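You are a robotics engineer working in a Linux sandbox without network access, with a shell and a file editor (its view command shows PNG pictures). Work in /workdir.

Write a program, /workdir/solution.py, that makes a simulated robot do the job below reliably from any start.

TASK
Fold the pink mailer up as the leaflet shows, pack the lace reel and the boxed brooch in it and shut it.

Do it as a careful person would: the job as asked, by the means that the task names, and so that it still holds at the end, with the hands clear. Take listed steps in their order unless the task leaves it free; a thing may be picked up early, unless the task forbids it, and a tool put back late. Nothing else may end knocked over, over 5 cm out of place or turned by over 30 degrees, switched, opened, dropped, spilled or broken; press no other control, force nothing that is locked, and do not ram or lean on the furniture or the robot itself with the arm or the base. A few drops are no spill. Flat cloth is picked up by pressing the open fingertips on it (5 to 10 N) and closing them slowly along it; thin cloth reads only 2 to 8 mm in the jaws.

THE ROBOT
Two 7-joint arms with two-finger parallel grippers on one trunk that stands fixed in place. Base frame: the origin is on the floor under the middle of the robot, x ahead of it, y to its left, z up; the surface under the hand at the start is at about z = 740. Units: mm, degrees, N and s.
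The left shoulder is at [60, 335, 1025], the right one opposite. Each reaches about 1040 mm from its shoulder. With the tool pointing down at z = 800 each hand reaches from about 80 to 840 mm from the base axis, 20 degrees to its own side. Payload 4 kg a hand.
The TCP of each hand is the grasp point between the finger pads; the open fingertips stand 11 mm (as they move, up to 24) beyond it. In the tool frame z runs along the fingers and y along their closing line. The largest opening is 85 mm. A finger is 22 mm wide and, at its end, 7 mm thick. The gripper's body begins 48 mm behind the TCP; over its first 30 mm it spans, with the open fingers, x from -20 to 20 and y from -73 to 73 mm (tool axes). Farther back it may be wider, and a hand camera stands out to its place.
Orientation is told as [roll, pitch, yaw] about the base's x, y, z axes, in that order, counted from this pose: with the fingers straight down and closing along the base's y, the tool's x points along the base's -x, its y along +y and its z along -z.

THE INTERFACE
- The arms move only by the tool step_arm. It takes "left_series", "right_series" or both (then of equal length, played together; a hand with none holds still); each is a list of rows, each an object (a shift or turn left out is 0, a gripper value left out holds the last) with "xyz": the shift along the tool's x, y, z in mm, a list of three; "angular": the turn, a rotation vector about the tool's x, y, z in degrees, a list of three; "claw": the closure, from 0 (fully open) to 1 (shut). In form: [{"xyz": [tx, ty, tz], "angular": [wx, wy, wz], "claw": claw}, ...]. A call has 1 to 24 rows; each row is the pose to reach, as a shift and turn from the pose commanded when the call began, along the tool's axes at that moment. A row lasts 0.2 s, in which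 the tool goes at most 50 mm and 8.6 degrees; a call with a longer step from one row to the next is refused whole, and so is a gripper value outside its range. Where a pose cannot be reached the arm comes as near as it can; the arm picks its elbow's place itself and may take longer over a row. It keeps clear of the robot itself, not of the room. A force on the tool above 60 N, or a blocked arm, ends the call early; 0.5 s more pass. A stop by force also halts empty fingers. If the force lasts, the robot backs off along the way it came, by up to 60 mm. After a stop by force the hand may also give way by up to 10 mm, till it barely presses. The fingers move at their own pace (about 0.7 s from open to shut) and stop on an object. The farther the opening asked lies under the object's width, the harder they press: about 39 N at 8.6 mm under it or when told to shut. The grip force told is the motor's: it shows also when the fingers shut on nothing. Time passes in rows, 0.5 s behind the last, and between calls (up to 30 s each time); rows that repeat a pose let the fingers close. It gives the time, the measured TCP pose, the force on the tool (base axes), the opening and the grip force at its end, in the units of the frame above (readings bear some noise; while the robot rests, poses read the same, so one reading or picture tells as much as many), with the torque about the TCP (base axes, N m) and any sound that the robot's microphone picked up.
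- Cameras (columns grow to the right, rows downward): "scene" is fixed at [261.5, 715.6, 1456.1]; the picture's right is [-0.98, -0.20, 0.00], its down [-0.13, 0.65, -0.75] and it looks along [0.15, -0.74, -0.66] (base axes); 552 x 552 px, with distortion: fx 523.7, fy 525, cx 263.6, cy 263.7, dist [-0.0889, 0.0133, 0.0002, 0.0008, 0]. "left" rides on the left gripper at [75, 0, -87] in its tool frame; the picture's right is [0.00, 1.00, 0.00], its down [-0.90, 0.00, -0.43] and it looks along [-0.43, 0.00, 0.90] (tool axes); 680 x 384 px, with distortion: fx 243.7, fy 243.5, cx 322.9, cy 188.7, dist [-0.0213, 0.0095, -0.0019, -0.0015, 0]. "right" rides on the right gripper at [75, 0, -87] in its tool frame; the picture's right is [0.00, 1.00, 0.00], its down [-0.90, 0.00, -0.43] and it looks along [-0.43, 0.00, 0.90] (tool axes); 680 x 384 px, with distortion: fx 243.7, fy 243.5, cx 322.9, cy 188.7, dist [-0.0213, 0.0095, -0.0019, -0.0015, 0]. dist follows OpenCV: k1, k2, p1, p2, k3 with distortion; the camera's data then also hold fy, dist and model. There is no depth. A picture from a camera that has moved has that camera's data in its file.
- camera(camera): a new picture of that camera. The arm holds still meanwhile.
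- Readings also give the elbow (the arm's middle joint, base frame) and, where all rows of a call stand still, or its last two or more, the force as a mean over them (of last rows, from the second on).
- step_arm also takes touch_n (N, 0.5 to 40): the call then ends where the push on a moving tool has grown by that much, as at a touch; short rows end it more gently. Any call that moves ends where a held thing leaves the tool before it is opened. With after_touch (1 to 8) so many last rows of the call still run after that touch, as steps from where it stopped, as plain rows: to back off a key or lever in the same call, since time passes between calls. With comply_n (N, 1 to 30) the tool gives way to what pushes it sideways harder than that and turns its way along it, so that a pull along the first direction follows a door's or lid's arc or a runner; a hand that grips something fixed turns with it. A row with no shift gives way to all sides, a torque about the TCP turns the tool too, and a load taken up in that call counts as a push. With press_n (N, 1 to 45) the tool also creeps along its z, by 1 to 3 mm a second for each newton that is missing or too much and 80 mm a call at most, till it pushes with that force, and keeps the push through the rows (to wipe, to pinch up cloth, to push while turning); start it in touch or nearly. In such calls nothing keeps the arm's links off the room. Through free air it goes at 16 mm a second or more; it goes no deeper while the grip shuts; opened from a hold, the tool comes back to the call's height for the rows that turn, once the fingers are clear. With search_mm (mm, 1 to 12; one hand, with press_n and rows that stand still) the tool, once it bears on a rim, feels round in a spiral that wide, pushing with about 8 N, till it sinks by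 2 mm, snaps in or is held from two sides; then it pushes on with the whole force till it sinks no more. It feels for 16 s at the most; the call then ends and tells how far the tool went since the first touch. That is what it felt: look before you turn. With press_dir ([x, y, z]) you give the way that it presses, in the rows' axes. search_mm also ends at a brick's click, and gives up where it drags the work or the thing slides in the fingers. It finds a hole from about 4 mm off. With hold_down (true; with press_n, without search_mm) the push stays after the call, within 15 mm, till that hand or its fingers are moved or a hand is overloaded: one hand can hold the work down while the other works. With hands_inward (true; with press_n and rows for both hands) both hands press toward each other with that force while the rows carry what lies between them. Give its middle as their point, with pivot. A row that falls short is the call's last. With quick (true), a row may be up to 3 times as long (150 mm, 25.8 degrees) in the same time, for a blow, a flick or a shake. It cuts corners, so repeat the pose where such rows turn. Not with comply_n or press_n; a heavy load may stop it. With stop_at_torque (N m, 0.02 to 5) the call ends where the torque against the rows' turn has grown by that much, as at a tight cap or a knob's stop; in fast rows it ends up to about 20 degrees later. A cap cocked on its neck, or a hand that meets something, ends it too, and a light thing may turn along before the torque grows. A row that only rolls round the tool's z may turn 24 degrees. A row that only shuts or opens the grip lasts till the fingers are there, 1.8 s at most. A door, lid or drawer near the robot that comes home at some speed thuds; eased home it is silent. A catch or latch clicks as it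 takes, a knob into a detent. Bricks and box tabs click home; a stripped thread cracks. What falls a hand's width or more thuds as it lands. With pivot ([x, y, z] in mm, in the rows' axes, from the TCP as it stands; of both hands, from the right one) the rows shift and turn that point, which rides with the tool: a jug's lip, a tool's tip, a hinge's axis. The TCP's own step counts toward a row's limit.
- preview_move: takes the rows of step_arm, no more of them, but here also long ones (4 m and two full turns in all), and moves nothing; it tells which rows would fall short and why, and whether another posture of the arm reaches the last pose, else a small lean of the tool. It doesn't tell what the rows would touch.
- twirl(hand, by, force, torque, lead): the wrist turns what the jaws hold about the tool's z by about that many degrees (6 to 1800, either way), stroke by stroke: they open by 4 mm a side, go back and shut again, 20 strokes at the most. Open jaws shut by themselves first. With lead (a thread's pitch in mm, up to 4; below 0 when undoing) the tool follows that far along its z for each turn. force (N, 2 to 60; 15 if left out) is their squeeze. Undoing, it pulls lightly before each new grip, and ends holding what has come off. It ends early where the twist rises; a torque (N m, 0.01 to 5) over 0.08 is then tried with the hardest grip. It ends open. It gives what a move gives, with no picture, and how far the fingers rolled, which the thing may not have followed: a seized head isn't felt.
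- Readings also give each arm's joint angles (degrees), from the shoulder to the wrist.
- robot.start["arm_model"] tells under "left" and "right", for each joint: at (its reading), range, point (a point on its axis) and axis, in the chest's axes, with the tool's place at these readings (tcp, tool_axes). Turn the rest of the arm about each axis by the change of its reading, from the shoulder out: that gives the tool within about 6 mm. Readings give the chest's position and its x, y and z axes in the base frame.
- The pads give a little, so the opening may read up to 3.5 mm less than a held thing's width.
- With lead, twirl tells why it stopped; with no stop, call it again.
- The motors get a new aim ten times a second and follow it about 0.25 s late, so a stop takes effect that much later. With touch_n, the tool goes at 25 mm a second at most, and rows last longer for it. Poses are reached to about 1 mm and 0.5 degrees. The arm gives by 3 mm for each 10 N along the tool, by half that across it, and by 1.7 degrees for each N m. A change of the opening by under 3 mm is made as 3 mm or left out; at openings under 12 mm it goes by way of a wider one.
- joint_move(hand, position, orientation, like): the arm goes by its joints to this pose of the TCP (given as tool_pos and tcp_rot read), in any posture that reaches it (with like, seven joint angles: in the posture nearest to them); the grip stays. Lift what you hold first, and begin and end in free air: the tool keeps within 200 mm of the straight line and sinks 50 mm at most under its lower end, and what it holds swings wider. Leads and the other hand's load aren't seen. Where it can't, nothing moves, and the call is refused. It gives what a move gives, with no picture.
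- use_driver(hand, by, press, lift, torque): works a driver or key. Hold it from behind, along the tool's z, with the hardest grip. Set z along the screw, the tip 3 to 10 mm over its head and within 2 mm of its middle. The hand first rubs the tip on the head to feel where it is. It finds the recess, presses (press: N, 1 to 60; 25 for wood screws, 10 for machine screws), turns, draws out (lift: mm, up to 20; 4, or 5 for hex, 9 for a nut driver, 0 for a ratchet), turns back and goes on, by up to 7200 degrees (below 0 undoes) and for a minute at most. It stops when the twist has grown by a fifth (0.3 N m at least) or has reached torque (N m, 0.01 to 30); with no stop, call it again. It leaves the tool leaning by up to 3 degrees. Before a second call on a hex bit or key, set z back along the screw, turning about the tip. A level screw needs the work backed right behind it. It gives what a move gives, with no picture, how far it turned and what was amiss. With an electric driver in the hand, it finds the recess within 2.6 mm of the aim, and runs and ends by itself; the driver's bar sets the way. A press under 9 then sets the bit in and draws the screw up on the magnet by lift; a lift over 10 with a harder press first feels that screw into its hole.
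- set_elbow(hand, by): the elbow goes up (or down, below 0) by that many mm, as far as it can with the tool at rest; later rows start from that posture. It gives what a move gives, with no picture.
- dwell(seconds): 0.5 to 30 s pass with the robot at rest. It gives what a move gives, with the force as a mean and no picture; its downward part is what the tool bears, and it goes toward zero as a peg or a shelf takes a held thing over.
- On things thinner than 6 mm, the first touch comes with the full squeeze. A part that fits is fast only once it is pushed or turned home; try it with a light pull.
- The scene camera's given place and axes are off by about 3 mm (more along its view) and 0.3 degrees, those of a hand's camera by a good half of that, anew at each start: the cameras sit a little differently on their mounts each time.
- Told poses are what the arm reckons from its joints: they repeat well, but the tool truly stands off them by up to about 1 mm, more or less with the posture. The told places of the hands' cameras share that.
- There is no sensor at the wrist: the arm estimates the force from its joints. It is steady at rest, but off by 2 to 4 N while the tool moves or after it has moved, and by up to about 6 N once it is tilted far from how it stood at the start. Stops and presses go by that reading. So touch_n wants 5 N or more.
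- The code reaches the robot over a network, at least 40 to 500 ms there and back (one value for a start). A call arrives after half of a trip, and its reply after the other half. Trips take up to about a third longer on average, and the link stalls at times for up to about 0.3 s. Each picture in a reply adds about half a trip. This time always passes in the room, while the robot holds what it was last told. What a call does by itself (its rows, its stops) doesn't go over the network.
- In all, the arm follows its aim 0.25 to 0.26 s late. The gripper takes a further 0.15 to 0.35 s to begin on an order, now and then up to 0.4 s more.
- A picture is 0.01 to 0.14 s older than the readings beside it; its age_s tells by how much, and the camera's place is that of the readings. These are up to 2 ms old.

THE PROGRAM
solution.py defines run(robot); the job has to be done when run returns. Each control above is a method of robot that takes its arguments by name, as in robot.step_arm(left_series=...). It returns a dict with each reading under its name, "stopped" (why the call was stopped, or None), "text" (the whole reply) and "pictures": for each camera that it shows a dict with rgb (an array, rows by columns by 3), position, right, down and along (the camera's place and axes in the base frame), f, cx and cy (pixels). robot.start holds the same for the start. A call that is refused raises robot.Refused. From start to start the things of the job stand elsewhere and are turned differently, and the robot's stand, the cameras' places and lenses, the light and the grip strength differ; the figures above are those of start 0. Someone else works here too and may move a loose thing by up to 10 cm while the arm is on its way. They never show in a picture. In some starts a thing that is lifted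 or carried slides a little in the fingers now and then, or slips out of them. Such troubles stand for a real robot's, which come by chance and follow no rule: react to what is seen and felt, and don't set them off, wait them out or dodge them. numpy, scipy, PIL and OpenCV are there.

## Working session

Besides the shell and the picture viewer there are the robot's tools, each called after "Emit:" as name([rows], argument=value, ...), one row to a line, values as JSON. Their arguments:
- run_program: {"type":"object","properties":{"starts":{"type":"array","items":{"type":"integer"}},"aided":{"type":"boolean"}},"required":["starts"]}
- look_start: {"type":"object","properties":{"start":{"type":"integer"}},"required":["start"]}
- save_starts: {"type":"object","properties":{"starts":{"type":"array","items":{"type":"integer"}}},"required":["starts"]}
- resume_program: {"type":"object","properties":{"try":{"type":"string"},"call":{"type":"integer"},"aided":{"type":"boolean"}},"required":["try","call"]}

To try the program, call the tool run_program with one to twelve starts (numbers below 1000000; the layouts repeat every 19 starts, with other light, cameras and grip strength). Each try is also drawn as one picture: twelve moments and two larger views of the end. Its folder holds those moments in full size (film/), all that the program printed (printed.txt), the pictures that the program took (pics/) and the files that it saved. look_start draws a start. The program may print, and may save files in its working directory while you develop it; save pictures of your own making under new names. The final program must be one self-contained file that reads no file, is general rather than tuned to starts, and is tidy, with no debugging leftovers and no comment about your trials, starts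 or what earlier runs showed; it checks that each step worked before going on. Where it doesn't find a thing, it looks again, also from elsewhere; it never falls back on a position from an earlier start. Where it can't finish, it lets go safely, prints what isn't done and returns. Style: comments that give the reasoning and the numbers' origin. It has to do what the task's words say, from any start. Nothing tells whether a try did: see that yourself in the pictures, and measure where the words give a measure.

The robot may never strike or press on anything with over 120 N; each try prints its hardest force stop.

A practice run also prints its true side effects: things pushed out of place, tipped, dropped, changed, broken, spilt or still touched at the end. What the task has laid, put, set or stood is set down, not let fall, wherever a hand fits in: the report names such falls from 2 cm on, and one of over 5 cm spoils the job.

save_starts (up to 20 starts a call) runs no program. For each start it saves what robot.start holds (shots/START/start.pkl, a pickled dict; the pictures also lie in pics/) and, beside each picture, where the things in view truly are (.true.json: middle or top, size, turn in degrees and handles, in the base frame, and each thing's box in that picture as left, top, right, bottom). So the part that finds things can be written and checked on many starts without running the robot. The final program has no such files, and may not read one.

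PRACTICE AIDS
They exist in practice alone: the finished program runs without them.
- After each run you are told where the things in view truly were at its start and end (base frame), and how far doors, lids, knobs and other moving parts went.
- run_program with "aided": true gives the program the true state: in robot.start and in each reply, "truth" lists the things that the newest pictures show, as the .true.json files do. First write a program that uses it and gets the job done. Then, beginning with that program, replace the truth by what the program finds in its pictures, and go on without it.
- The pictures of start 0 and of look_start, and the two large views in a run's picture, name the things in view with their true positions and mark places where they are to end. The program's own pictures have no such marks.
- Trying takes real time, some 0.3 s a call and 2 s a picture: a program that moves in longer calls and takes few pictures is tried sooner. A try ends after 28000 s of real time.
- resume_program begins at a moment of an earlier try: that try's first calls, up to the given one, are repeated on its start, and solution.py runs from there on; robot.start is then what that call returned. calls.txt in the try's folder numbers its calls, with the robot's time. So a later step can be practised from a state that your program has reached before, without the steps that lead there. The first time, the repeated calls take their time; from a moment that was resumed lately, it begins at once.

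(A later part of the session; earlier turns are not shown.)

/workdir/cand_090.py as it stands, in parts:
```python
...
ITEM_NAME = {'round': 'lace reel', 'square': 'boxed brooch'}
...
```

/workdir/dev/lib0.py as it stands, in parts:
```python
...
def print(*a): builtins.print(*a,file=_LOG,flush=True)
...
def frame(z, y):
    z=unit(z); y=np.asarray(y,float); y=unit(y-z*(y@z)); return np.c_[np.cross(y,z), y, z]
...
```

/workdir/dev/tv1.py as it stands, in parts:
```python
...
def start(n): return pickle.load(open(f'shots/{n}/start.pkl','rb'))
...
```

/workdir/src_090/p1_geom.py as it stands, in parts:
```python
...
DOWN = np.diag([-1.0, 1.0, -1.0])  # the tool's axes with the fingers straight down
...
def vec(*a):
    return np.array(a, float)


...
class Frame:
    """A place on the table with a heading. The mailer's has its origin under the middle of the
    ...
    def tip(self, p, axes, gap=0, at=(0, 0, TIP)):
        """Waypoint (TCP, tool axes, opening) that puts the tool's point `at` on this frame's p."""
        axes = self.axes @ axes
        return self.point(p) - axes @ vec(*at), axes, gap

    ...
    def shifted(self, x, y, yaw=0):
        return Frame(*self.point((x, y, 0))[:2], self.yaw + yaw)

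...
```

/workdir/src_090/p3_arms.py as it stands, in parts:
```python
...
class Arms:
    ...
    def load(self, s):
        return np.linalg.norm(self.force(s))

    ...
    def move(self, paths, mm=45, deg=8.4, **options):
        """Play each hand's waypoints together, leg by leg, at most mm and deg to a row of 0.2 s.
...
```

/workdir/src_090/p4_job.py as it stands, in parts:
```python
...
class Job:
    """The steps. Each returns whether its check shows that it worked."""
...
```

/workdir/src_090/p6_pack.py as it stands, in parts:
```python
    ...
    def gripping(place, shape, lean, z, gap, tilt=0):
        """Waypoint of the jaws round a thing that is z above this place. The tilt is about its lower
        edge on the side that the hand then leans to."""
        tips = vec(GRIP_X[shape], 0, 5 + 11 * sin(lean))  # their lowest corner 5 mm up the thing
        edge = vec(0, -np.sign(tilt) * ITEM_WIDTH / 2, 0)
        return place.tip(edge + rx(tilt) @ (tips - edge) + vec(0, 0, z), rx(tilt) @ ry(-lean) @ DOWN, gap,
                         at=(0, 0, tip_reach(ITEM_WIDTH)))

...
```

View /workdir/runs/091_start88/film.png

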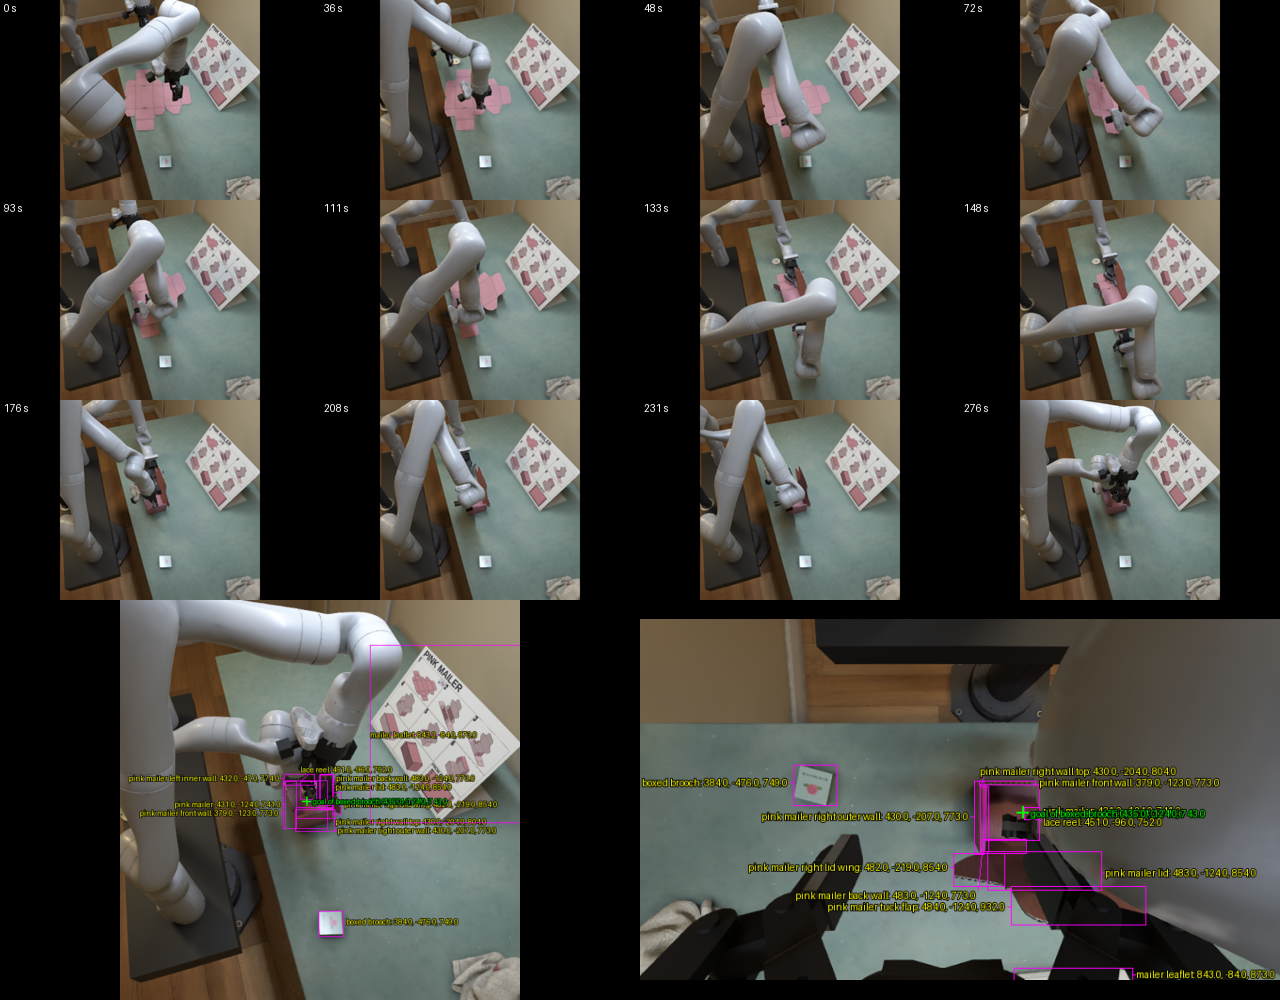

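```bash
cd /workdir && ls runs/091_start88/pics | tail -24; cat dev/build.py; sed -n 1,200p dev/harness.py
```

```text
101_left.json
101_left.png
111_left.json
111_left.png
121_left.json
121_left.png
134_left.json
134_left.png
135_right.json
135_right.png
138_left.json
138_left.png
140_left.json
140_left.png
141_right.json
141_right.png
143_left.json
143_left.png
145_left.json
145_left.png
148_left.json
148_left.png
150_right.json
150_right.png
"""build.py steps(comma list | a..b) [run_dir state_name] [+extra.py]   or   build.py final"""
import sys,glob,pickle,base64,re
args=[a for a in sys.argv[1:] if not a.startswith('+')]; extra=''.join(open(a[1:]).read() for a in sys.argv[1:] if a.startswith('+'))
src=''.join(open(f).read() for f in sorted(glob.glob('/workdir/src/p*.py')))
if args[0]=='final':
    open('/workdir/solution.py','w').write(src.rstrip()+'\n'); sys.exit()
steps=args[0].split(',')
if '..' in args[0]:
    order=re.findall(r'\(Job\.(\w+),',src); a,b=args[0].split('..'); steps=order[order.index(a) if a else 0:order.index(b)+1 if b else None]
n,st=0,None
if len(args)>1:
    d=glob.glob('/workdir/runs/%s*'%args[1])[0]; S=pickle.load(open(d+'/states.pkl','rb')); n,st=S[args[2] if len(args)>2 else steps[0] if steps[0] in S else 'end']
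    st=base64.b64encode(st).decode(); print('resume',d.split('/')[-1],'call',n)
open('/workdir/solution.py','w').write(src+open('/workdir/dev/harness.py').read()+extra+'\nRUN_STEPS=%r\nFIRST_CALL=%d\nSTATE=%r\n'%(steps,n,st))
print(steps)

# ======================= development harness (not part of the final program) =======================
import pickle, sys, traceback, time as _time, base64
np.set_printoptions(suppress=True, precision=1, linewidth=250)
_LOG = open('log.txt', 'w')
def log(*a): print(*a, file=_LOG, flush=True)
TRUTH, RECORD, JOINTS = {}, [], []
SHORT = {'front':'fw','back':'bw','lid':'l','tuck':'tf','back ear':'be','front ear':'fe','wing':'lw','outer':'ow','top':'wt','inner':'iw'}
def short(n): return SHORT[n] if isinstance(n,str) else ('l' if n[1]>0 else 'r')+SHORT[n[0]]
def true_angles(): return {''.join(w[0] for w in n.split()[2:]): t['now'] for n, t in TRUTH.items() if 'now' in t}
def true_pose():
    m = TRUTH.get('pink mailer')
    return None if not m else vec(m['centre'][0], m['centre'][1], wrap(m['yaw'] + 90))
class Spy:
    def __init__(s, robot, n0): s.r, s.start, s.Refused, s.n, s.arms, s.prev, s.where = robot, robot.start, robot.Refused, n0, None, {}, ''; s.see(robot.start)
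    def see(s, o):
        for t in o.get('truth') or []: TRUTH[t['name']] = t
    def __getattr__(s, name):
        def call(**kw):
            try: o = getattr(s.r, name)(**kw)
            except s.Refused as e: log('!! REFUSED', name, str(e)[:80], kw.get('hand'), np.round(kw.get('position', 0))); raise
            s.n += 1; s.see(o)
            fr = [f for f in traceback.extract_stack()[:-1] if f.name not in ('move','play','view','<listcomp>','<dictcomp>','sight','wait','grip','press','call','release','pinched','bear_down','sight_creases','tuck_shows','card_shows')][-1]
            if name == 'camera':
                RECORD.append((s.n, kw['camera'], {k: dict(v) for k, v in TRUTH.items()})); return o
            JOINTS.append((s.n, name, kw, {k: v for k, v in o.items() if k not in ('pictures', 'truth')}))
            A = true_angles(); ch = ' '.join('%s=%.0f' % (k, v) for k, v in sorted(A.items()) if abs(v - s.prev.get(k, 0)) >= 1.5)
            s.prev.update({k: v for k, v in A.items() if abs(v - s.prev.get(k, 0)) >= 1.5})
            txt = ''
            for h in HAND:
                if HAND[h] + '_series' in kw or name != 'step_arm':
                    e = np.linalg.norm(vec(*o[HAND[h] + '_tool_pos']) - s.arms.aim[h][0])
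                    txt += ' %s F%d,%d,%d e%.0f g%.0f' % (HAND[h][0], *np.round(o[HAND[h] + '_force']), e, o[HAND[h] + '_finger_gap'])
                    if 'press_n' in kw: txt += ' z%.1f G%d' % (o[HAND[h] + '_tool_pos'][2] - 740, o[HAND[h] + '_finger_force'])
                    if wrist_room(h, s.arms.aim[h]) < 256: txt += ' NEAR'
                    J, E = np.round(o[HAND[h] + '_joint angles']).astype(int), o[HAND[h] + '_elbow']
                    if abs(E[1]) > 600 or E[2] < 900: txt += ' ELBOW%d,%d' % (E[1], E[2])
                    if (J[5] > 0 and fr.name not in ('crease_back','fold_front','crease_on_table')) or J[5] < -114 or max(abs(J[4]), abs(J[6])) > 172 or name == 'joint_move' and kw['hand'] == HAND[h]: txt += ' J%s' % J
            txt += ''.join(' TEXT ' + l[:170] for l in o['text'].splitlines() if ':' not in l[:20] and 'joints allow' not in l and 'still pressing' not in l and not o.get('stopped'))
            m = TRUTH.get('pink mailer'); tp = true_pose()
            where = '' if tp is None else '[%d %d %d t%d]' % (*tp, m.get('tilt', 0))
            where, s.where = ('' if where == getattr(s, 'where', '') else where), where
            log('%d t%.0f %s:%d%s' % (s.n, o['time'], fr.name[:12], fr.lineno, txt), where, ch,
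                ('HEARD %s' % o['heard']) if o.get('heard') else '', ('STOP %s' % o['stopped'][:80]) if o.get('stopped') else '')
            return o
        return call
def describe(job, seen):
    tp, A = true_pose(), true_angles(); f = seen.frame
    e = vec(f.x, f.y, f.yaw) - (0 if tp is None else tp); e[2] = wrap(e[2])
    log('   sight', e, '+-', vec(*[seen.spread[k] for k in ('x','y','yaw')]), 'n%d' % seen.support,
        ' '.join('%s %.0f(%.0f)' % (short(k), seen.angles[k], A.get(short(k), np.nan)) for k in seen.spread if k not in ('x','y','yaw')))
_sight = Job.sight
def sight(self, *a, **k):
    RECORD.append(('sight', (self.frame.x, self.frame.y, self.frame.yaw), dict(self.angles), a, k, dict(self.arms.mounts)))
    seen = _sight(self, *a, **k); describe(self, seen); return seen
Job.sight = sight
_sc = Job.sight_creases
def sight_creases(self, s, free):
    r = _sc(self, s, free); A = true_angles()
    log('   creases', ' '.join('%s %.0f(%.0f)' % (short(k), r[k], A.get(short(k), np.nan)) for k in free)); return r
Job.sight_creases = sight_creases
_sb = Job.sight_blank
def sight_blank(self):
    r = _sb(self); f = self.frame; tp = true_pose()
    log('   blank x-e %.1f yaw %.1f' % (f.x - np.polyval(self.edge, f.y), f.yaw), '' if tp is None else vec(f.x, f.y, f.yaw) - tp, '' if r else 'LOST'); return r
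Job.sight_blank = sight_blank
_fit = fit_item
def fit_item(view, x, y, z, shape, reach=14):
    r = _fit(view, x, y, z, shape, reach)
    if reach > 14: log('   fit', shape, '%.2f' % r[0], vec(r[1].x, r[1].y, r[1].yaw), TRUTH.get(ITEM_NAME[shape], {}).get('centre'))
    return r
def state(job):
    F = lambda f: f and (f.x, f.y, f.yaw)
    d = {k: v for k, v in job.__dict__.items() if k not in ('arms', 'start_views', 'frame', 'items')}
    return dict(d, frame=F(job.frame), items={k: F(v) for k, v in job.items.items()}, aim=dict(job.arms.aim), strained=set(job.arms.strained), mounts=job.arms.mounts, clicks=job.arms.clicks)
def restore(job, d):
    d = dict(d); job.arms.strained = d.pop('strained', set(HAND)); job.arms.aim, job.arms.mounts, job.arms.clicks = d.pop('aim'), d.pop('mounts'), d.pop('clicks')
    job.frame = Frame(*d.pop('frame')); job.items = {k: Frame(*v) for k, v in d.pop('items').items()}; job.__dict__.update(d)
def run(robot):
    spy = Spy(robot, FIRST_CALL); job = Job(spy); spy.arms = job.arms; STATES = {}
    if STATE: restore(job, pickle.loads(base64.b64decode(STATE)))
    try:
        for name in RUN_STEPS:
            STATES[name] = (spy.n, pickle.dumps(state(job), 2)); pickle.dump(STATES, open('states.pkl', 'wb'))
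            for attempt in range(max([n for f, n, _ in STEPS if f.__name__ == name] + [1])):
                if getattr(job, name)(): break
                log('!! %s did not work' % name)
            else: raise Failed(name)
            tp = true_pose(); f = job.frame
            log('== %s done; call %d; frame %s err %s' % (name, spy.n, vec(f.x, f.y, f.yaw), None if tp is None else vec(f.x, f.y, f.yaw) - tp))
            if name.startswith('pack') or name == 'shut_lid':
                for k, n in ITEM_NAME.items():
                    if n in TRUTH and tp is not None: log('   ', n, 'true', Frame(*tp).local(TRUTH[n]['centre']), TRUTH[n].get('yaw'), TRUTH[n].get('tilt'), 'seen', job.frame.local(job.items[k].origin), job.items[k].yaw)
            if name == 'survey': log('   edge', job.edge * (57, 1), {k: vec(v.x, v.y, v.yaw) for k, v in job.items.items()})
            if name == 'place_blank': log('   mounts', job.arms.mounts, 'lifter', job.lifter)
        STATES['end'] = (spy.n, pickle.dumps(state(job), 2)); pickle.dump(STATES, open('states.pkl', 'wb'))
        log('ALL DONE', ' '.join('%s=%.0f' % kv for kv in sorted(true_angles().items())))
    except Exception:
        log(traceback.format_exc()[-700:]); print('FAILED', sys.exc_info()[1])
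    pickle.dump(RECORD, open('record.pkl', 'wb')); pickle.dump(JOINTS, open('joints.pkl', 'wb'))
```

```bash
cd /workdir && python - <<'E'
from PIL import Image, ImageDraw
d='runs/091_start88/pics/'
n=['138_left','140_left','141_right','143_left','145_left','150_right']
im=Image.new('RGB',(680*2,384*3))
for k,f in enumerate(n):
    a=Image.open(d+f+'.png'); ImageDraw.Draw(a).text((4,4),f,fill='yellow'); im.paste(a,(680*(k%2),384*(k//2)))
im.save('v/m88.png')
import json
for f in n:
    j=json.load(open(d+f+'.json')); print(f,j['position'])
E
python dev/build.py ..pack_brooch
```

```text
138_left [309.3, 207.4, 937.8]
140_left [357.5, 138.2, 1135.6]
141_right [356.4, -262.8, 1135.1]
143_left [308.4, 204.6, 938.0]
145_left [308.7, 203.3, 855.4]
150_right [356.4, -262.8, 1135.1]
['survey', 'place_blank', 'crease_back', 'fold_front', 'hold_back_wall', 'move_in', 'first_ears', 'first_raise', 'first_roll', 'change_hands', 'second_ears', 'second_raise', 'second_roll', 'let_go_of_box', 'pack_reel', 'pack_brooch']
```

View /workdir/v/m88.png

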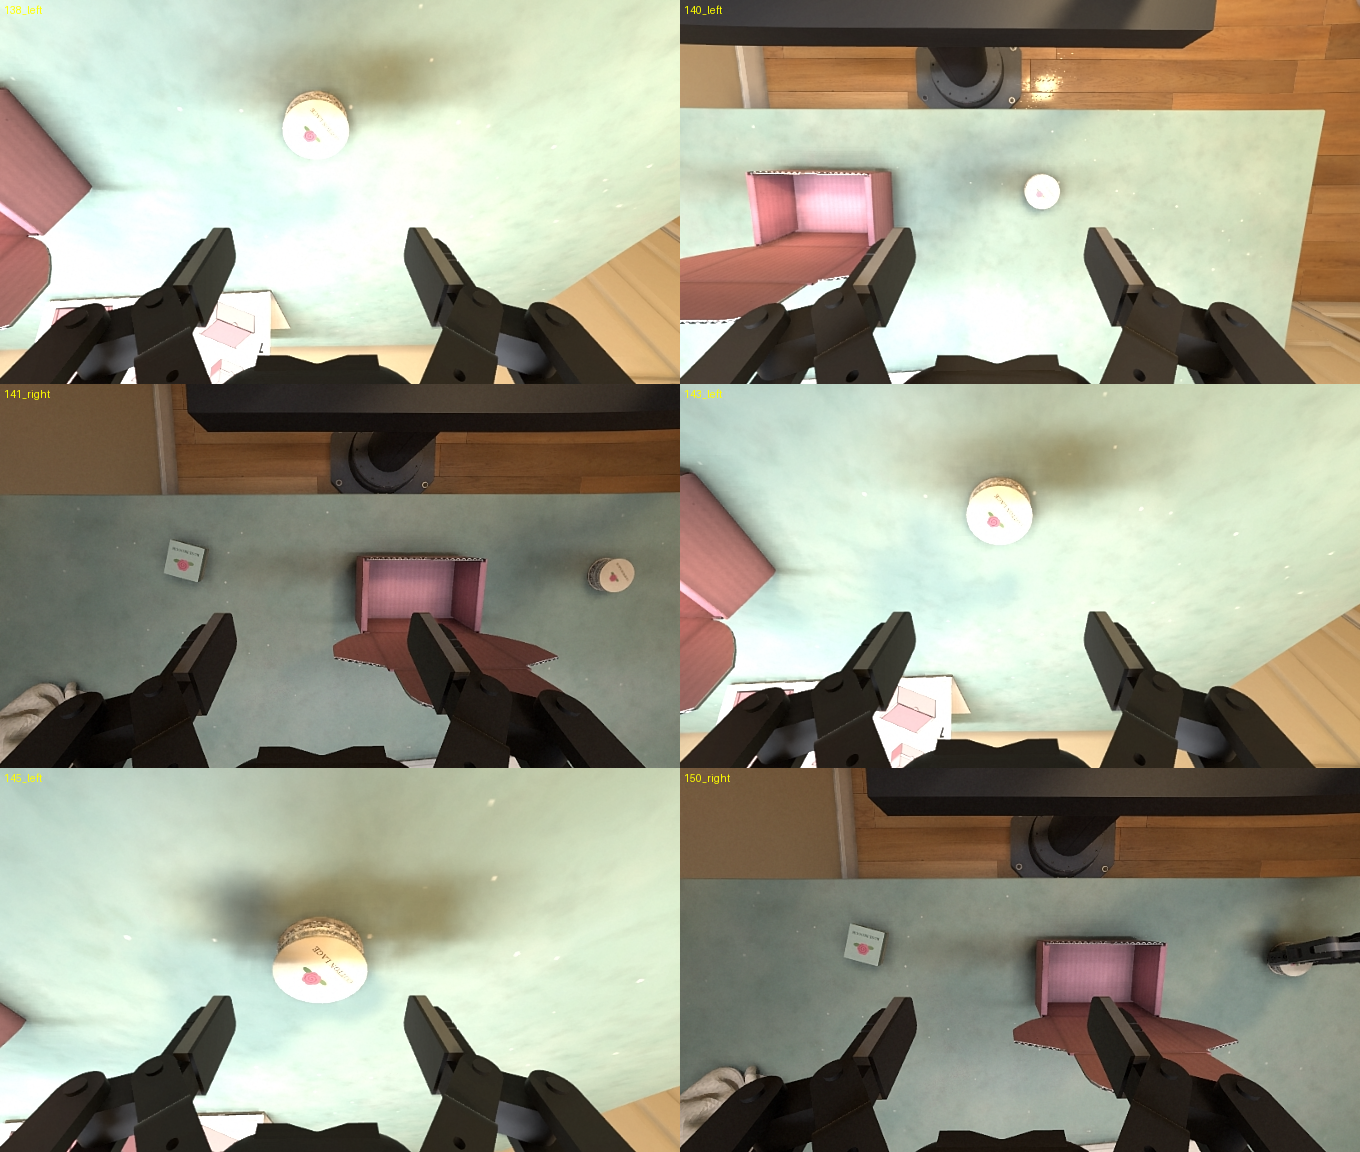

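Emit:
run_program(starts=[88], aided=true)

```text
start 88: the program ran to its end; ended at 304 s after 139 calls; force stops 0; side effects: none; picture: runs/092_start88/film.png
truly, at the start (base frame, mm): pink mailer middle [390.0, -80.0, 741.0], turned -104.0 degrees; lace reel middle [410.0, 203.0, 749.0], turned -142.0 degrees; pink mailer inside top [394.0, -81.0, 743.0], turned -104.0 degrees; boxed brooch middle [384.0, -476.0, 749.0], turned -106.0 degrees; pink mailer left inner wall middle [434.0, 99.0, 741.0], turned to -0.0 degrees (shut 90.0, open 0.0); pink mailer left wall top middle [426.0, 66.0, 741.0], turned to -0.0 degrees (shut 90.0, open 0.0); pink mailer left outer wall middle [418.0, 32.0, 741.0], turned to -0.0 degrees (shut 90.0, open 0.0); pink mailer right back ear middle [444.0, -199.0, 741.0], turned to 0.0 degrees (shut 90.0, open 0.0); pink mailer left back ear middle [494.0, 0.0, 741.0], turned to 0.0 degrees (shut 90.0, open 0.0); pink mailer right lid wing middle [526.0, -212.0, 741.0], turned to 0.0 degrees (shut 90.0, open 0.0); pink mailer right inner wall middle [345.0, -258.0, 741.0], turned to -0.0 degrees (shut 90.0, open 0.0); pink mailer right wall top middle [353.0, -225.0, 741.0], turned to -0.0 degrees (shut 90.0, open 0.0); pink mailer left front ear middle [336.0, 40.0, 741.0], turned to -0.0 degrees (shut 90.0, open 0.0); pink mailer right outer wall middle [362.0, -191.0, 741.0], turned to -0.0 degrees (shut 90.0, open 0.0); pink mailer left lid wing middle [572.0, -27.0, 741.0], turned to 0.0 degrees (shut 90.0, open 0.0); pink mailer back wall middle [470.0, -100.0, 741.0], turned to -0.0 degrees (shut 90.0, open 0.0)
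truly, at the end (base frame, mm): pink mailer middle [428.0, -120.0, 741.0], turned -90.0 degrees; lace reel middle [448.0, -94.0, 752.0], turned -143.0 degrees; pink mailer inside top [432.0, -120.0, 743.0], turned -90.0 degrees; boxed brooch middle [419.0, -152.0, 752.0], turned -92.0 degrees; pink mailer right lid wing middle [481.0, -215.0, 854.0], turned to 0.2 degrees (shut 90.0, open 0.0); pink mailer left lid wing middle [481.0, -25.0, 854.0], turned to 0.1 degrees (shut 90.0, open 0.0); pink mailer right wall top middle [428.0, -200.0, 804.0], turned to 93.2 degrees (shut 90.0, open 0.0); pink mailer left wall top middle [429.0, -40.0, 804.0], turned to 90.6 degrees (shut 90.0, open 0.0); pink mailer right outer wall middle [428.0, -203.0, 773.0], turned to 89.6 degrees (shut 90.0, open 0.0); pink mailer left outer wall middle [429.0, -36.0, 773.0], turned to 89.6 degrees (shut 90.0, open 0.0); pink mailer right front ear middle [399.0, -200.0, 772.0], turned to 89.4 degrees (shut 90.0, open 0.0); pink mailer right inner wall middle [428.0, -196.0, 773.0], turned to 86.2 degrees (shut 90.0, open 0.0); pink mailer left front ear middle [400.0, -40.0, 772.0], turned to 89.4 degrees (shut 90.0, open 0.0); pink mailer right back ear middle [457.0, -200.0, 772.0], turned to 89.4 degrees (shut 90.0, open 0.0); pink mailer left inner wall middle [429.0, -43.0, 774.0], turned to 88.7 degrees (shut 90.0, open 0.0); pink mailer left back ear middle [458.0, -40.0, 772.0], turned to 89.4 degrees (shut 90.0, open 0.0)
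truly, parts that move: pink mailer left inner wall turns from 90 (shut) to 0 (open) degrees: -0 at the start, -0 to 108.6 on the way, 88.7 at the end; pink mailer left wall top turns from 90 (shut) to 0 (open) degrees: -0 at the start, -0 to 99.3 on the way, 90.6 at the end; pink mailer left outer wall turns from 90 (shut) to 0 (open) degrees: -0 at the start, -0 to 90.3 on the way, 89.6 at the end; pink mailer right back ear turns from 90 (shut) to 0 (open) degrees: 0 at the start, 0 to 163 on the way, 89.4 at the end; pink mailer left back ear turns from 90 (shut) to 0 (open) degrees: 0 at the start, -0.5 to 162.3 on the way, 89.4 at the end; pink mailer right lid wing turns from 90 (shut) to 0 (open) degrees: 0 at the start, 0 to 0.2 on the way, 0.2 at the end; pink mailer right inner wall turns from 90 (shut) to 0 (open) degrees: -0 at the start, -0 to 111.4 on the way, 86.2 at the end; pink mailer right wall top turns from 90 (shut) to 0 (open) degrees: -0 at the start, -0 to 98.9 on the way, 93.2 at the end
```

```bash
cd /workdir && dev/L 092 | tail -32; cat dev/lib0.py | head -40; ls shots | wc -l; ls runs | wc -l; ls runs/*/record.pkl | wc -l
```

```text
108 t256 let_go_of_bo:1194 r F1,-1,2 e2 g35 [428 -120 0 t0]   
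109 t260 let_go_of_bo:1195 l F-1,-1,0 e1 g0 r F0,0,2 e2 g0    
   sight [ 0.8  1.  -0.4] +- [0.4 0.4 0.4] n102 l 1(0) low 89(90) row 89(90)
112 t264 pick_up:1257 l F0,-1,-1 e1 g85    
   fit round 0.59 [411. 203.   0.] [410.0, 203.0, 749.0]
114 t266 <genexpr>:1264 l F-1,-2,1 e1 g85    
116 t268 <genexpr>:1264 l F-2,-2,0 e0 g85    
118 t271 pick_up:1267 l F-2,-2,0 e1 g54    
   sight [ 0.7  0.9 -0.4] +- [0.5 0.4 0.4] n96 
120 t275 pack:1296 l F-1,-2,0 e1 g54    
121 t276 pack:1299 l F-2,-1,-1 e0 g54    
122 t277 pack:1305 l F-2,-1,-1 e0 g62    
123 t280 pack:1306 l F-1,0,0 e1 g85    
   fit round 0.91 [448.8 -94.    0. ] [448.0, -94.0, 752.0]
125 t283 pack:1310 l F-2,-1,-1 e1 g0    
    lace reel true [20. 26. 12.] -143.0 0 seen [19.8 25.1  0. ] 0.0
    boxed brooch true [ -44. -356.    9.] -106.0 0 seen [ -41.2 -359.3    0. ] -15.0
126 t286 pick_up:1257 r F0,1,0 e2 g85    
   fit square 0.85 [ 384. -475.  -15.] [384.0, -476.0, 749.0]
128 t288 <genexpr>:1264 r F2,0,1 e2 g85    
130 t290 <genexpr>:1264 r F0,1,0 e2 g85    
132 t292 pick_up:1267 r F-1,0,2 e2 g54    
   sight [1.3 2.7 0.2] +- [0.5 0.5 0.4] n78 
134 t296 pack:1296 r F0,0,2 e0 g54    
135 t297 pack:1299 r F-1,0,0 e0 g54    
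136 t298 pack:1305 r F0,0,0 e0 g62    
137 t300 pack:1306 r F0,0,0 e1 g85    
   fit square 0.92 [ 419.8 -151.    -1. ] [419.0, -152.0, 752.0]
139 t304 pack:1310 r F0,0,1 e2 g0    
    lace reel true [20. 26. 12.] -143.0 0 seen [19.8 25.1  0. ] 0.0
    boxed brooch true [ -9. -32.  12.] -92.0 0 seen [ -8.8 -32.1   0. ] -1.0
ALL DONE bw=89 fw=89 l=0 lbe=89 lfe=89 liw=89 llw=0 low=90 lwt=91 rbe=89 rfe=89 riw=86 rlw=0 row=90 rwt=93 tf=-0
import numpy as np, cv2, time, os, json
from scipy.spatial.transform import Rotation as Rot
np.set_printoptions(suppress=True, precision=1, linewidth=200)
_LOG=open('log.txt','w')
import builtins
def print(*a): builtins.print(*a,file=_LOG,flush=True)
R0 = np.diag([-1., 1., -1.])
def V(*a): return np.array(a, float)
def unit(v): v=np.asarray(v,float); return v/np.linalg.norm(v)
def rx(a): return Rot.from_euler('x', a, degrees=True).as_matrix()
def ry(a): return Rot.from_euler('y', a, degrees=True).as_matrix()
def rz(a): return Rot.from_euler('z', a, degrees=True).as_matrix()
def rv(axis,a): return Rot.from_rotvec(unit(axis)*np.radians(a)).as_matrix()
def rpy(r): return Rot.from_euler('xyz', r, degrees=True).as_matrix() @ R0
def to_rpy(R): return Rot.from_matrix(R @ R0.T).as_euler('xyz', degrees=True)
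def frame(z, y):
    z=unit(z); y=np.asarray(y,float); y=unit(y-z*(y@z)); return np.c_[np.cross(y,z), y, z]
HANDS=('left','right')
class Bot:
    def __init__(s, robot):
        s.r=robot; s.last=robot.start; s.cmd={}; s.claw={}; s.T={}
        for h in HANDS: s.sync(h); s.claw[h]=None
        s.note(robot.start)
    def note(s, o):
        for t in o.get('truth',[]) or []: s.T[t['name']]=t
    def pose(s,h): return V(*s.last[h+'_tool_pos']), rpy(s.last[h+'_tcp_rot'])
    def sync(s,h): s.cmd[h]=s.pose(h)
    def force(s,h): return V(*s.last[h+'_force'])
    def rows(s, paths, **kw):
        """paths: hand -> list of (p,R,claw)"""
        n=max(len(p) for p in paths.values())
        for h,path in paths.items():
            d=min(np.linalg.norm(p-309.5*R[:,2]-V(60,335 if h=='left' else -335,1025)) for p,R,c in path)
            if d<262: print('  NEAR',h,round(d))
        for i in range(0,n,24):
            a={}
            end={}
            for h,path in paths.items():
                path=(list(path)+[path[-1]]*(n-len(path)))[i:i+24]
                p0,Q=s.cmd[h]; rows=[]
19
180
70
```

```bash
cd /workdir && cat > solution.py <<'E'
def run(robot):
    print(robot.start['text'][:1500])
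E
```

```text
(no output)
```

Emit:
resume_program(try="091_start88", call=126)

```text
start 88: the program ran to its end; ended at 271 s after 0 calls; force stops 0; side effects: none; picture: runs/093_start88/film.png
truly, at the start (base frame, mm): pink mailer middle [390.0, -80.0, 741.0], turned -104.0 degrees; lace reel middle [410.0, 203.0, 749.0], turned -142.0 degrees; pink mailer inside top [394.0, -81.0, 743.0], turned -104.0 degrees; boxed brooch middle [384.0, -476.0, 749.0], turned -106.0 degrees; pink mailer left inner wall middle [434.0, 99.0, 741.0], turned to -0.0 degrees (shut 90.0, open 0.0); pink mailer left wall top middle [426.0, 66.0, 741.0], turned to -0.0 degrees (shut 90.0, open 0.0); pink mailer left outer wall middle [418.0, 32.0, 741.0], turned to -0.0 degrees (shut 90.0, open 0.0); pink mailer right back ear middle [444.0, -199.0, 741.0], turned to 0.0 degrees (shut 90.0, open 0.0); pink mailer left back ear middle [494.0, 0.0, 741.0], turned to 0.0 degrees (shut 90.0, open 0.0); pink mailer right lid wing middle [526.0, -212.0, 741.0], turned to 0.0 degrees (shut 90.0, open 0.0); pink mailer right inner wall middle [345.0, -258.0, 741.0], turned to -0.0 degrees (shut 90.0, open 0.0); pink mailer right wall top middle [353.0, -225.0, 741.0], turned to -0.0 degrees (shut 90.0, open 0.0); pink mailer left front ear middle [336.0, 40.0, 741.0], turned to -0.0 degrees (shut 90.0, open 0.0); pink mailer right outer wall middle [362.0, -191.0, 741.0], turned to -0.0 degrees (shut 90.0, open 0.0); pink mailer left lid wing middle [572.0, -27.0, 741.0], turned to 0.0 degrees (shut 90.0, open 0.0); pink mailer back wall middle [470.0, -100.0, 741.0], turned to -0.0 degrees (shut 90.0, open 0.0)
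truly, at the end (base frame, mm): pink mailer middle [431.0, -124.0, 741.0], turned -91.0 degrees; lace reel middle [451.0, -96.0, 752.0], turned -143.0 degrees; pink mailer inside top [435.0, -124.0, 743.0], turned -91.0 degrees; boxed brooch middle [384.0, -476.0, 749.0], turned -106.0 degrees; pink mailer back wall middle [483.0, -124.0, 773.0], turned to 89.3 degrees (shut 90.0, open 0.0); pink mailer left inner wall middle [432.0, -47.0, 774.0], turned to 88.0 degrees (shut 90.0, open 0.0); pink mailer left back ear middle [461.0, -44.0, 772.0], turned to 89.4 degrees (shut 90.0, open 0.0); pink mailer left outer wall middle [432.0, -40.0, 773.0], turned to 89.6 degrees (shut 90.0, open 0.0); pink mailer left wall top middle [432.0, -43.0, 804.0], turned to 91.4 degrees (shut 90.0, open 0.0); pink mailer front wall middle [379.0, -123.0, 773.0], turned to 89.2 degrees (shut 90.0, open 0.0); pink mailer left front ear middle [403.0, -43.0, 772.0], turned to 89.4 degrees (shut 90.0, open 0.0); pink mailer lid middle [483.0, -124.0, 854.0], turned to 0.5 degrees (shut 90.0, open 0.0); pink mailer right inner wall middle [430.0, -200.0, 773.0], turned to 84.9 degrees (shut 90.0, open 0.0); pink mailer right back ear middle [459.0, -204.0, 772.0], turned to 89.4 degrees (shut 90.0, open 0.0); pink mailer right outer wall middle [430.0, -207.0, 773.0], turned to 89.6 degrees (shut 90.0, open 0.0); pink mailer right wall top middle [430.0, -204.0, 804.0], turned to 94.5 degrees (shut 90.0, open 0.0)
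truly, parts that move: pink mailer left inner wall turns from 90 (shut) to 0 (open) degrees: -0 at the start, -0 to 109.1 on the way, 88 at the end; pink mailer left wall top turns from 90 (shut) to 0 (open) degrees: -0 at the start, -0.1 to 99.1 on the way, 91.4 at the end; pink mailer left outer wall turns from 90 (shut) to 0 (open) degrees: -0 at the start, -0 to 90.4 on the way, 89.6 at the end; pink mailer right back ear turns from 90 (shut) to 0 (open) degrees: 0 at the start, 0 to 159.6 on the way, 89.4 at the end; pink mailer left back ear turns from 90 (shut) to 0 (open) degrees: 0 at the start, -0.3 to 159.7 on the way, 89.4 at the end; pink mailer right lid wing turns from 90 (shut) to 0 (open) degrees: 0 at the start, 0 to 0.2 on the way, 0.2 at the end; pink mailer right inner wall turns from 90 (shut) to 0 (open) degrees: -0 at the start, -0 to 107.9 on the way, 84.9 at the end; pink mailer right wall top turns from 90 (shut) to 0 (open) degrees: -0 at the start, -0 to 99.2 on the way, 94.5 at the end
time: 271.2
left_tool_pos: [445.9, -102.0, 775.9]
left_tcp_rot: [17.9, -16.1, -5.5]
left_force: [0.8, -2.2, 0.9]
left_mean force: [0.77, -2.22, 0.93]
left_ft_torque: [0.09, 0.14, 0.25]
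left_finger_gap: 62.5
left_finger_force: 0.2
left_joint angles: [91.3, 79.3, 80.6, 73.6, 125.0, -74.0, -20.6]
left_elbow: [60.8, -85.0, 1096.8]
right_tool_pos: [400.0, -263.1, 1029.1]
right_tcp_rot: [0.2, 18.2, -0.1]
right_force: [0.2, 0.1, 0.9]
right_mean force: [0.03, -0.06, 0.78]
right_ft_torque: [-0.12, -0.21, 0.16]
right_finger_gap: 84.8
right_finger_force: 0.0
right_joint angles: [35.8, 22.2, 39.5, 89.2, 167.1, -91.9, 5.4]
right_elbow: [196.1, -240.1, 1412.9]
left joints allow a turn about the tool's z of: [60.0, -160.0]
chest position: [-0.0, -0.0, 1024.8]
chest axes: [[1.0, 0.0, 0.0], [0.0, 1.0, 0.0], [0.0, 0.0, 1.0]]
```

```bash
cd /workdir && cp cand_090.py solution.py; cat dev/tv11.py | head -50; cat dev/tv10.py | head -40
```

```text
import sys; A=sys.argv[1:]; sys.argv=['x']
exec(open('/workdir/dev/tv5.py').read().split("if __name__")[0])
def pic(f,m):
    p=json.load(open(f[:-4]+'.json')); p['rgb']=np.array(Image.open(f).convert('RGB')); return View(p,m)
for a in A:
  for d in sorted(glob.glob('/workdir/runs/%s*'%a)):
    R=pickle.load(open(d+'/record.pkl','rb')); files=sorted(f for f in glob.glob(d+'/pics/*.png') if not f.split('/')[-1].startswith('000'))
    k=0;t=''
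    for r in R:
        if r[0]!='sight': k+=1; continue
        f=r[3][1] if len(r[3])>1 else {}
        if len(f)==3 and f.get('front')==3:
            s=r[3][0][0]; v=pic(files[k],r[5][s]); ears=[e for e in f if e!='front']
            p=Sighting([v],Frame(*r[1]),r[2],f); q=Sighting([v],Frame(*r[1]),{**r[2],**dict.fromkeys(ears,40)},f)
            t+=' ears: d%.1f/%.1f fw%.0f/%.0f %.0f %.0f'%(*p.frame.offset(q.frame),p.angles['front'],q.angles['front'],*[q.angles[e] for e in ears])
            w=pic(files[k+1],r[5][s]); hope={**p.angles,('outer',s):90,('top',s):90,('inner',s):90}
            t+=' wall %.0f |'%Sighting([w],p.frame,hope,{'lid':5,('outer',s):5}).angles['outer',s]
    print(d[-7:],t,flush=True)
# would the checks notice a step that had not worked? Earlier views are fitted with the later, hopeful guesses.
import sys; A=sys.argv[1:]; sys.argv=['x']
exec(open('/workdir/dev/tv5.py').read().split("if __name__")[0])
for a in A:
  for d in sorted(glob.glob('/workdir/runs/%s*'%a)):
    S=load(d); t=''
    for c in S:
        f=c['free'] or {}
        if f=={'front':10,'lid':5} or (len(f)==1 and list(f)[0][0]=='front ear'):
            s=c['sides'][0]; ref=Sighting(c['views'],c['frame'],c['angles'],f); ears=[('back ear',s),('front ear',s)]
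            r=Sighting(c['views'],ref.frame,{**ref.angles,**{e:84 for e in ears}},{'front':3,**{e:15 for e in ears}})
            t+=' ears %.0f %.0f'%tuple(r.angles[e] for e in ears)
            r=Sighting(c['views'],ref.frame,{**ref.angles,**{e:40 for e in ears}},{'front':3,**{e:15 for e in ears}})
            t+=' (from 40: %.0f %.0f)'%tuple(r.angles[e] for e in ears)
        if len(f)==3 and f.get('front')==3:
            s=c['sides'][0]; ears=[('back ear',s),('front ear',s)]
            r=Sighting(c['views'],c['frame'],{**c['angles'],**{e:40 for e in ears}},f)
            t+=' [folded, from 40: %.0f %.0f]'%tuple(r.angles[e] for e in ears)
        if f=={'back':10,'lid':5,'front':5}:
            ref=Sighting(c['views'],c['frame'],c['angles'],f)
            t+=' front'+''.join(' %.0f'%Sighting([v],ref.frame,{**ref.angles,'front':92,('front ear',1):-42,('front ear',-1):-42},{'front':15,'back':10}).angles['front'] for v in c['views'])
    print(d[-7:],t,flush=True)
```

```bash
cd /workdir && python dev/build.py final && cat >> solution.py <<'E'

def run(robot):
    job = Job(robot); job.frame = Frame(431,-124,-1); arms = job.arms
    try:
        slot = job.frame.shifted(0, 21)
        arms.move({1: [(arms.aim[1][0] + vec(0, 0, 20), None, 62), job.gripping(job.frame.shifted(20,21), 'round', 17, 58, 62, 17), job.gripping(slot, 'round', 17, 113, 62, 17), job.frame.tip((0, 0, 125), DOWN, 85)]})
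    except Failed as e: print(e)
    print('\n'.join(l for l in arms.now['text'].splitlines() if ':' not in l[:20] or 'pos' in l))
E
cat dev/tv5.py | head -30; nproc
```

```text
import glob,json,pickle,time,sys
from PIL import Image
exec(''.join(open(f).read() for f in sorted(glob.glob('/workdir/src/p*.py'))))
np.set_printoptions(suppress=True,precision=1,linewidth=220)
def load(d):
    R=pickle.load(open(d+'/record.pkl','rb')); files=sorted(f for f in glob.glob(d+'/pics/*.png') if not f.split('/')[-1].startswith('000'))
    out=[];k=0;cur=None
    for r in R:
        if r[0]=='sight': cur=dict(frame=Frame(*r[1]),angles=r[2],sides=list(r[3][0]),free=r[3][1] if len(r[3])>1 else None,mounts=r[5],views=[]); out.append(cur); continue
        f=files[k]; k+=1; assert r[1] in f
        if cur and len(cur['views'])<len(cur['sides']):
            pic=json.load(open(f[:-4]+'.json')); pic['rgb']=np.array(Image.open(f).convert('RGB'))
            cur['views'].append(View(pic,cur['mounts'][LEFT if r[1]=='left' else RIGHT]))
    return out
if __name__=='__main__':
  rng=np.random.default_rng(0)
  for d in sorted(glob.glob('/workdir/runs/070_*')):
    S=load(d)
    for i,one in ((0,False),(6,False),(7,False),(7,True)):
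        c=S[i]; V=c['views'][:1] if one else c['views']; ref=Sighting(V,c['frame'],c['angles'],c['free']); txt=''
        for r,a in ((40,0),(70,0),(100,0),(100,15)):
            t=rng.uniform(0,360); g=c['frame'].shifted(r*cos(t),r*sin(t),a)
            s1=Sighting(V,g,c['angles'],c['free'])
            s2=Sighting(V,Sighting(V,g,c['angles'],sway=24).frame,c['angles'],c['free'])
            txt+='  %d: %.0f/%d %.0f/%d'%(r,s1.frame.offset(ref.frame)[0],s1.support,s2.frame.offset(ref.frame)[0],s2.support)
        print(d[-7:],i,one,ref.support,txt,flush=True)
2
```

Emit:
resume_program(try="091_start88", call=126)

```text
start 88: the program ran to its end; ended at 273 s after 1 calls; force stops 0; side effects: none; picture: runs/094_start88/film.png
truly, at the start (base frame, mm): pink mailer middle [390.0, -80.0, 741.0], turned -104.0 degrees; lace reel middle [410.0, 203.0, 749.0], turned -142.0 degrees; pink mailer inside top [394.0, -81.0, 743.0], turned -104.0 degrees; boxed brooch middle [384.0, -476.0, 749.0], turned -106.0 degrees; pink mailer left inner wall middle [434.0, 99.0, 741.0], turned to -0.0 degrees (shut 90.0, open 0.0); pink mailer left wall top middle [426.0, 66.0, 741.0], turned to -0.0 degrees (shut 90.0, open 0.0); pink mailer left outer wall middle [418.0, 32.0, 741.0], turned to -0.0 degrees (shut 90.0, open 0.0); pink mailer right back ear middle [444.0, -199.0, 741.0], turned to 0.0 degrees (shut 90.0, open 0.0); pink mailer left back ear middle [494.0, 0.0, 741.0], turned to 0.0 degrees (shut 90.0, open 0.0); pink mailer right lid wing middle [526.0, -212.0, 741.0], turned to 0.0 degrees (shut 90.0, open 0.0); pink mailer right inner wall middle [345.0, -258.0, 741.0], turned to -0.0 degrees (shut 90.0, open 0.0); pink mailer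 right wall top middle [353.0, -225.0, 741.0], turned to -0.0 degrees (shut 90.0, open 0.0); pink mailer left front ear middle [336.0, 40.0, 741.0], turned to -0.0 degrees (shut 90.0, open 0.0); pink mailer right outer wall middle [362.0, -191.0, 741.0], turned to -0.0 degrees (shut 90.0, open 0.0); pink mailer left lid wing middle [572.0, -27.0, 741.0], turned to 0.0 degrees (shut 90.0, open 0.0); pink mailer back wall middle [470.0, -100.0, 741.0], turned to -0.0 degrees (shut 90.0, open 0.0)
truly, at the end (base frame, mm): pink mailer middle [431.0, -124.0, 741.0], turned -91.0 degrees; lace reel middle [451.0, -96.0, 752.0], turned -143.0 degrees; pink mailer inside top [435.0, -124.0, 743.0], turned -91.0 degrees; boxed brooch middle [384.0, -476.0, 749.0], turned -106.0 degrees; pink mailer lid middle [483.0, -124.0, 854.0], turned to 0.5 degrees (shut 90.0, open 0.0); pink mailer back wall middle [483.0, -124.0, 773.0], turned to 89.3 degrees (shut 90.0, open 0.0); pink mailer left wall top middle [432.0, -43.0, 804.0], turned to 91.4 degrees (shut 90.0, open 0.0); pink mailer left inner wall middle [432.0, -47.0, 774.0], turned to 88.0 degrees (shut 90.0, open 0.0); pink mailer left outer wall middle [432.0, -40.0, 773.0], turned to 89.6 degrees (shut 90.0, open 0.0); pink mailer front wall middle [379.0, -123.0, 773.0], turned to 89.2 degrees (shut 90.0, open 0.0); pink mailer left front ear middle [403.0, -43.0, 772.0], turned to 89.4 degrees (shut 90.0, open 0.0); pink mailer left lid wing middle [484.0, -29.0, 854.0], turned to 0.1 degrees (shut 90.0, open 0.0); pink mailer right wall top middle [430.0, -204.0, 804.0], turned to 94.5 degrees (shut 90.0, open 0.0); pink mailer right inner wall middle [430.0, -200.0, 773.0], turned to 84.9 degrees (shut 90.0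, open 0.0); pink mailer right outer wall middle [430.0, -207.0, 773.0], turned to 89.6 degrees (shut 90.0, open 0.0); pink mailer tuck flap middle [484.0, -124.0, 932.0], turned to -0.0 degrees (shut 90.0, open 0.0)
truly, parts that move: pink mailer left inner wall turns from 90 (shut) to 0 (open) degrees: -0 at the start, -0 to 88 on the way, 88 at the end; pink mailer left wall top turns from 90 (shut) to 0 (open) degrees: -0 at the start, -0 to 91.4 on the way, 91.4 at the end; pink mailer left outer wall turns from 90 (shut) to 0 (open) degrees: -0 at the start, -0 to 89.6 on the way, 89.6 at the end; pink mailer right back ear turns from 90 (shut) to 0 (open) degrees: 0 at the start, 0 to 0 on the way, 0 at the end; pink mailer left back ear turns from 90 (shut) to 0 (open) degrees: 0 at the start, 0 to 0 on the way, 0 at the end; pink mailer right lid wing turns from 90 (shut) to 0 (open) degrees: 0 at the start, 0 to 0.2 on the way, 0.2 at the end; pink mailer right inner wall turns from 90 (shut) to 0 (open) degrees: -0 at the start, -0 to 84.9 on the way, 84.9 at the end; pink mailer right wall top turns from 90 (shut) to 0 (open) degrees: -0 at the start, -0 to 94.5 on the way, 94.5 at the end
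a hand cannot reach its place
left_tool_pos: [445.8, -107.4, 818.4]
left hand out of reach, approached as far as the arm can: row 2 (row 2: the arm would meet the other arm; short by 12.0 mm and 0.0 degrees)
right_tool_pos: [400.0, -263.1, 1029.1]
left joints allow a turn about the tool's z of: [120.0, -160.0]
chest position: [-0.0, -0.0, 1024.8]
```

```bash
cd /workdir && cp cand_090.py solution.py && cat > dev/tv12.py <<'E'
# dataset of hand pictures showing the things, with their true places
import sys; sys.argv=['x']
exec(open('/workdir/dev/tv5.py').read().split("def load")[0])
out=[]
for d in sorted(glob.glob('/workdir/runs/0[6-9]*')):
    try: R=pickle.load(open(d+'/record.pkl','rb'))
    except Exception: continue
    R=[r for r in R if r[0]!='sight']; files=sorted(f for f in glob.glob(d+'/pics/*.png') if not f.split('/')[-1].startswith('000'))
    if len(R)!=len(files): continue
    for r,f in zip(R,files):
        j=json.load(open(f[:-4]+'.json')); pos=np.array(j['position']); al=np.array(j['along'])
        for shape,n in ITEM_NAME.items():
            t=r[2].get(n)
            if not t: continue
            c=np.array(t['centre']); h=pos[2]-740; dist=np.hypot(*(pos-c)[:2])
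            kind=None
            if c[2]<750.5 and 175<h<235 and dist<125 and al[2]<-.6: kind='spot'
            if c[2]<750.5 and h>370 and dist<260: kind='high'
            if 751<c[2]<754 and 215<h<260 and dist<125: kind='box'
            if kind: out.append((kind,shape,f,c,t.get('yaw')))
pickle.dump(out,open('/workdir/v/items.pkl','wb'))
import collections; print(collections.Counter((k,s) for k,s,*_ in out))
for d in sorted(glob.glob('/workdir/runs/09[01]*')+glob.glob('/workdir/runs/08[2-9]*')):
    t=''
    for h in ('left','right'):
        fs=sorted(glob.glob(d+'/pics/*_%s.png'%h))
        if len(fs)<10: continue
        v=[np.percentile(np.array(Image.open(f))[:220,:,1],60) for f in fs]; t+=' %s %d-%d'%(h[0],min(v),max(v))
    if t: print(d[-7:],t,end=';')
E
python dev/tv12.py
```

```text
Counter({('spot', 'square'): 220, ('spot', 'round'): 190, ('box', 'round'): 102, ('box', 'square'): 66, ('high', 'round'): 39, ('high', 'square'): 27})
start63  l 71-145 r 84-162;start64  l 71-158 r 74-148;start65  l 78-162 r 150-202;start67  l 83-180 r 89-175;start70  l 65-145 r 87-156;start71  l 69-158 r 80-160;start72  l 78-171 r 94-162;start73  l 128-176 r 79-210;start78  l 102-141 r 113-150;start80  l 65-146 r 85-153;start11  l 87-160 r 78-163;start16  l 130-193 r 66-190;start17  l 54-145 r 111-166;_start4  l 73-196 r 87-200;_start7  l 82-177 r 83-179;_start9  l 64-159 r 116-177;start74  l 61-154 r 137-197;start75  l 72-160 r 110-152;start76  l 56-165 r 121-166;start77  l 92-180 r 128-188;start79  l 68-141 r 63-138;start83  l 87-195 r 102-210;start85  l 70-200 r 113-176;start89  l 85-159 r 84-152;start97  l 133-187 r 177-219;start99  l 50-135 r 75-165;start81  l 106-154 r 67-130;start82  l 70-153 r 91-152;start84  l 87-167 r 127-176;start86  l 71-164 r 81-145;start87  l 102-195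 r 93-195;start88  l 143-255 r 103-158;start90  l 76-170 r 72-154;start91  l 72-144 r 80-139;start92  l 113-160 r 57-171;
```

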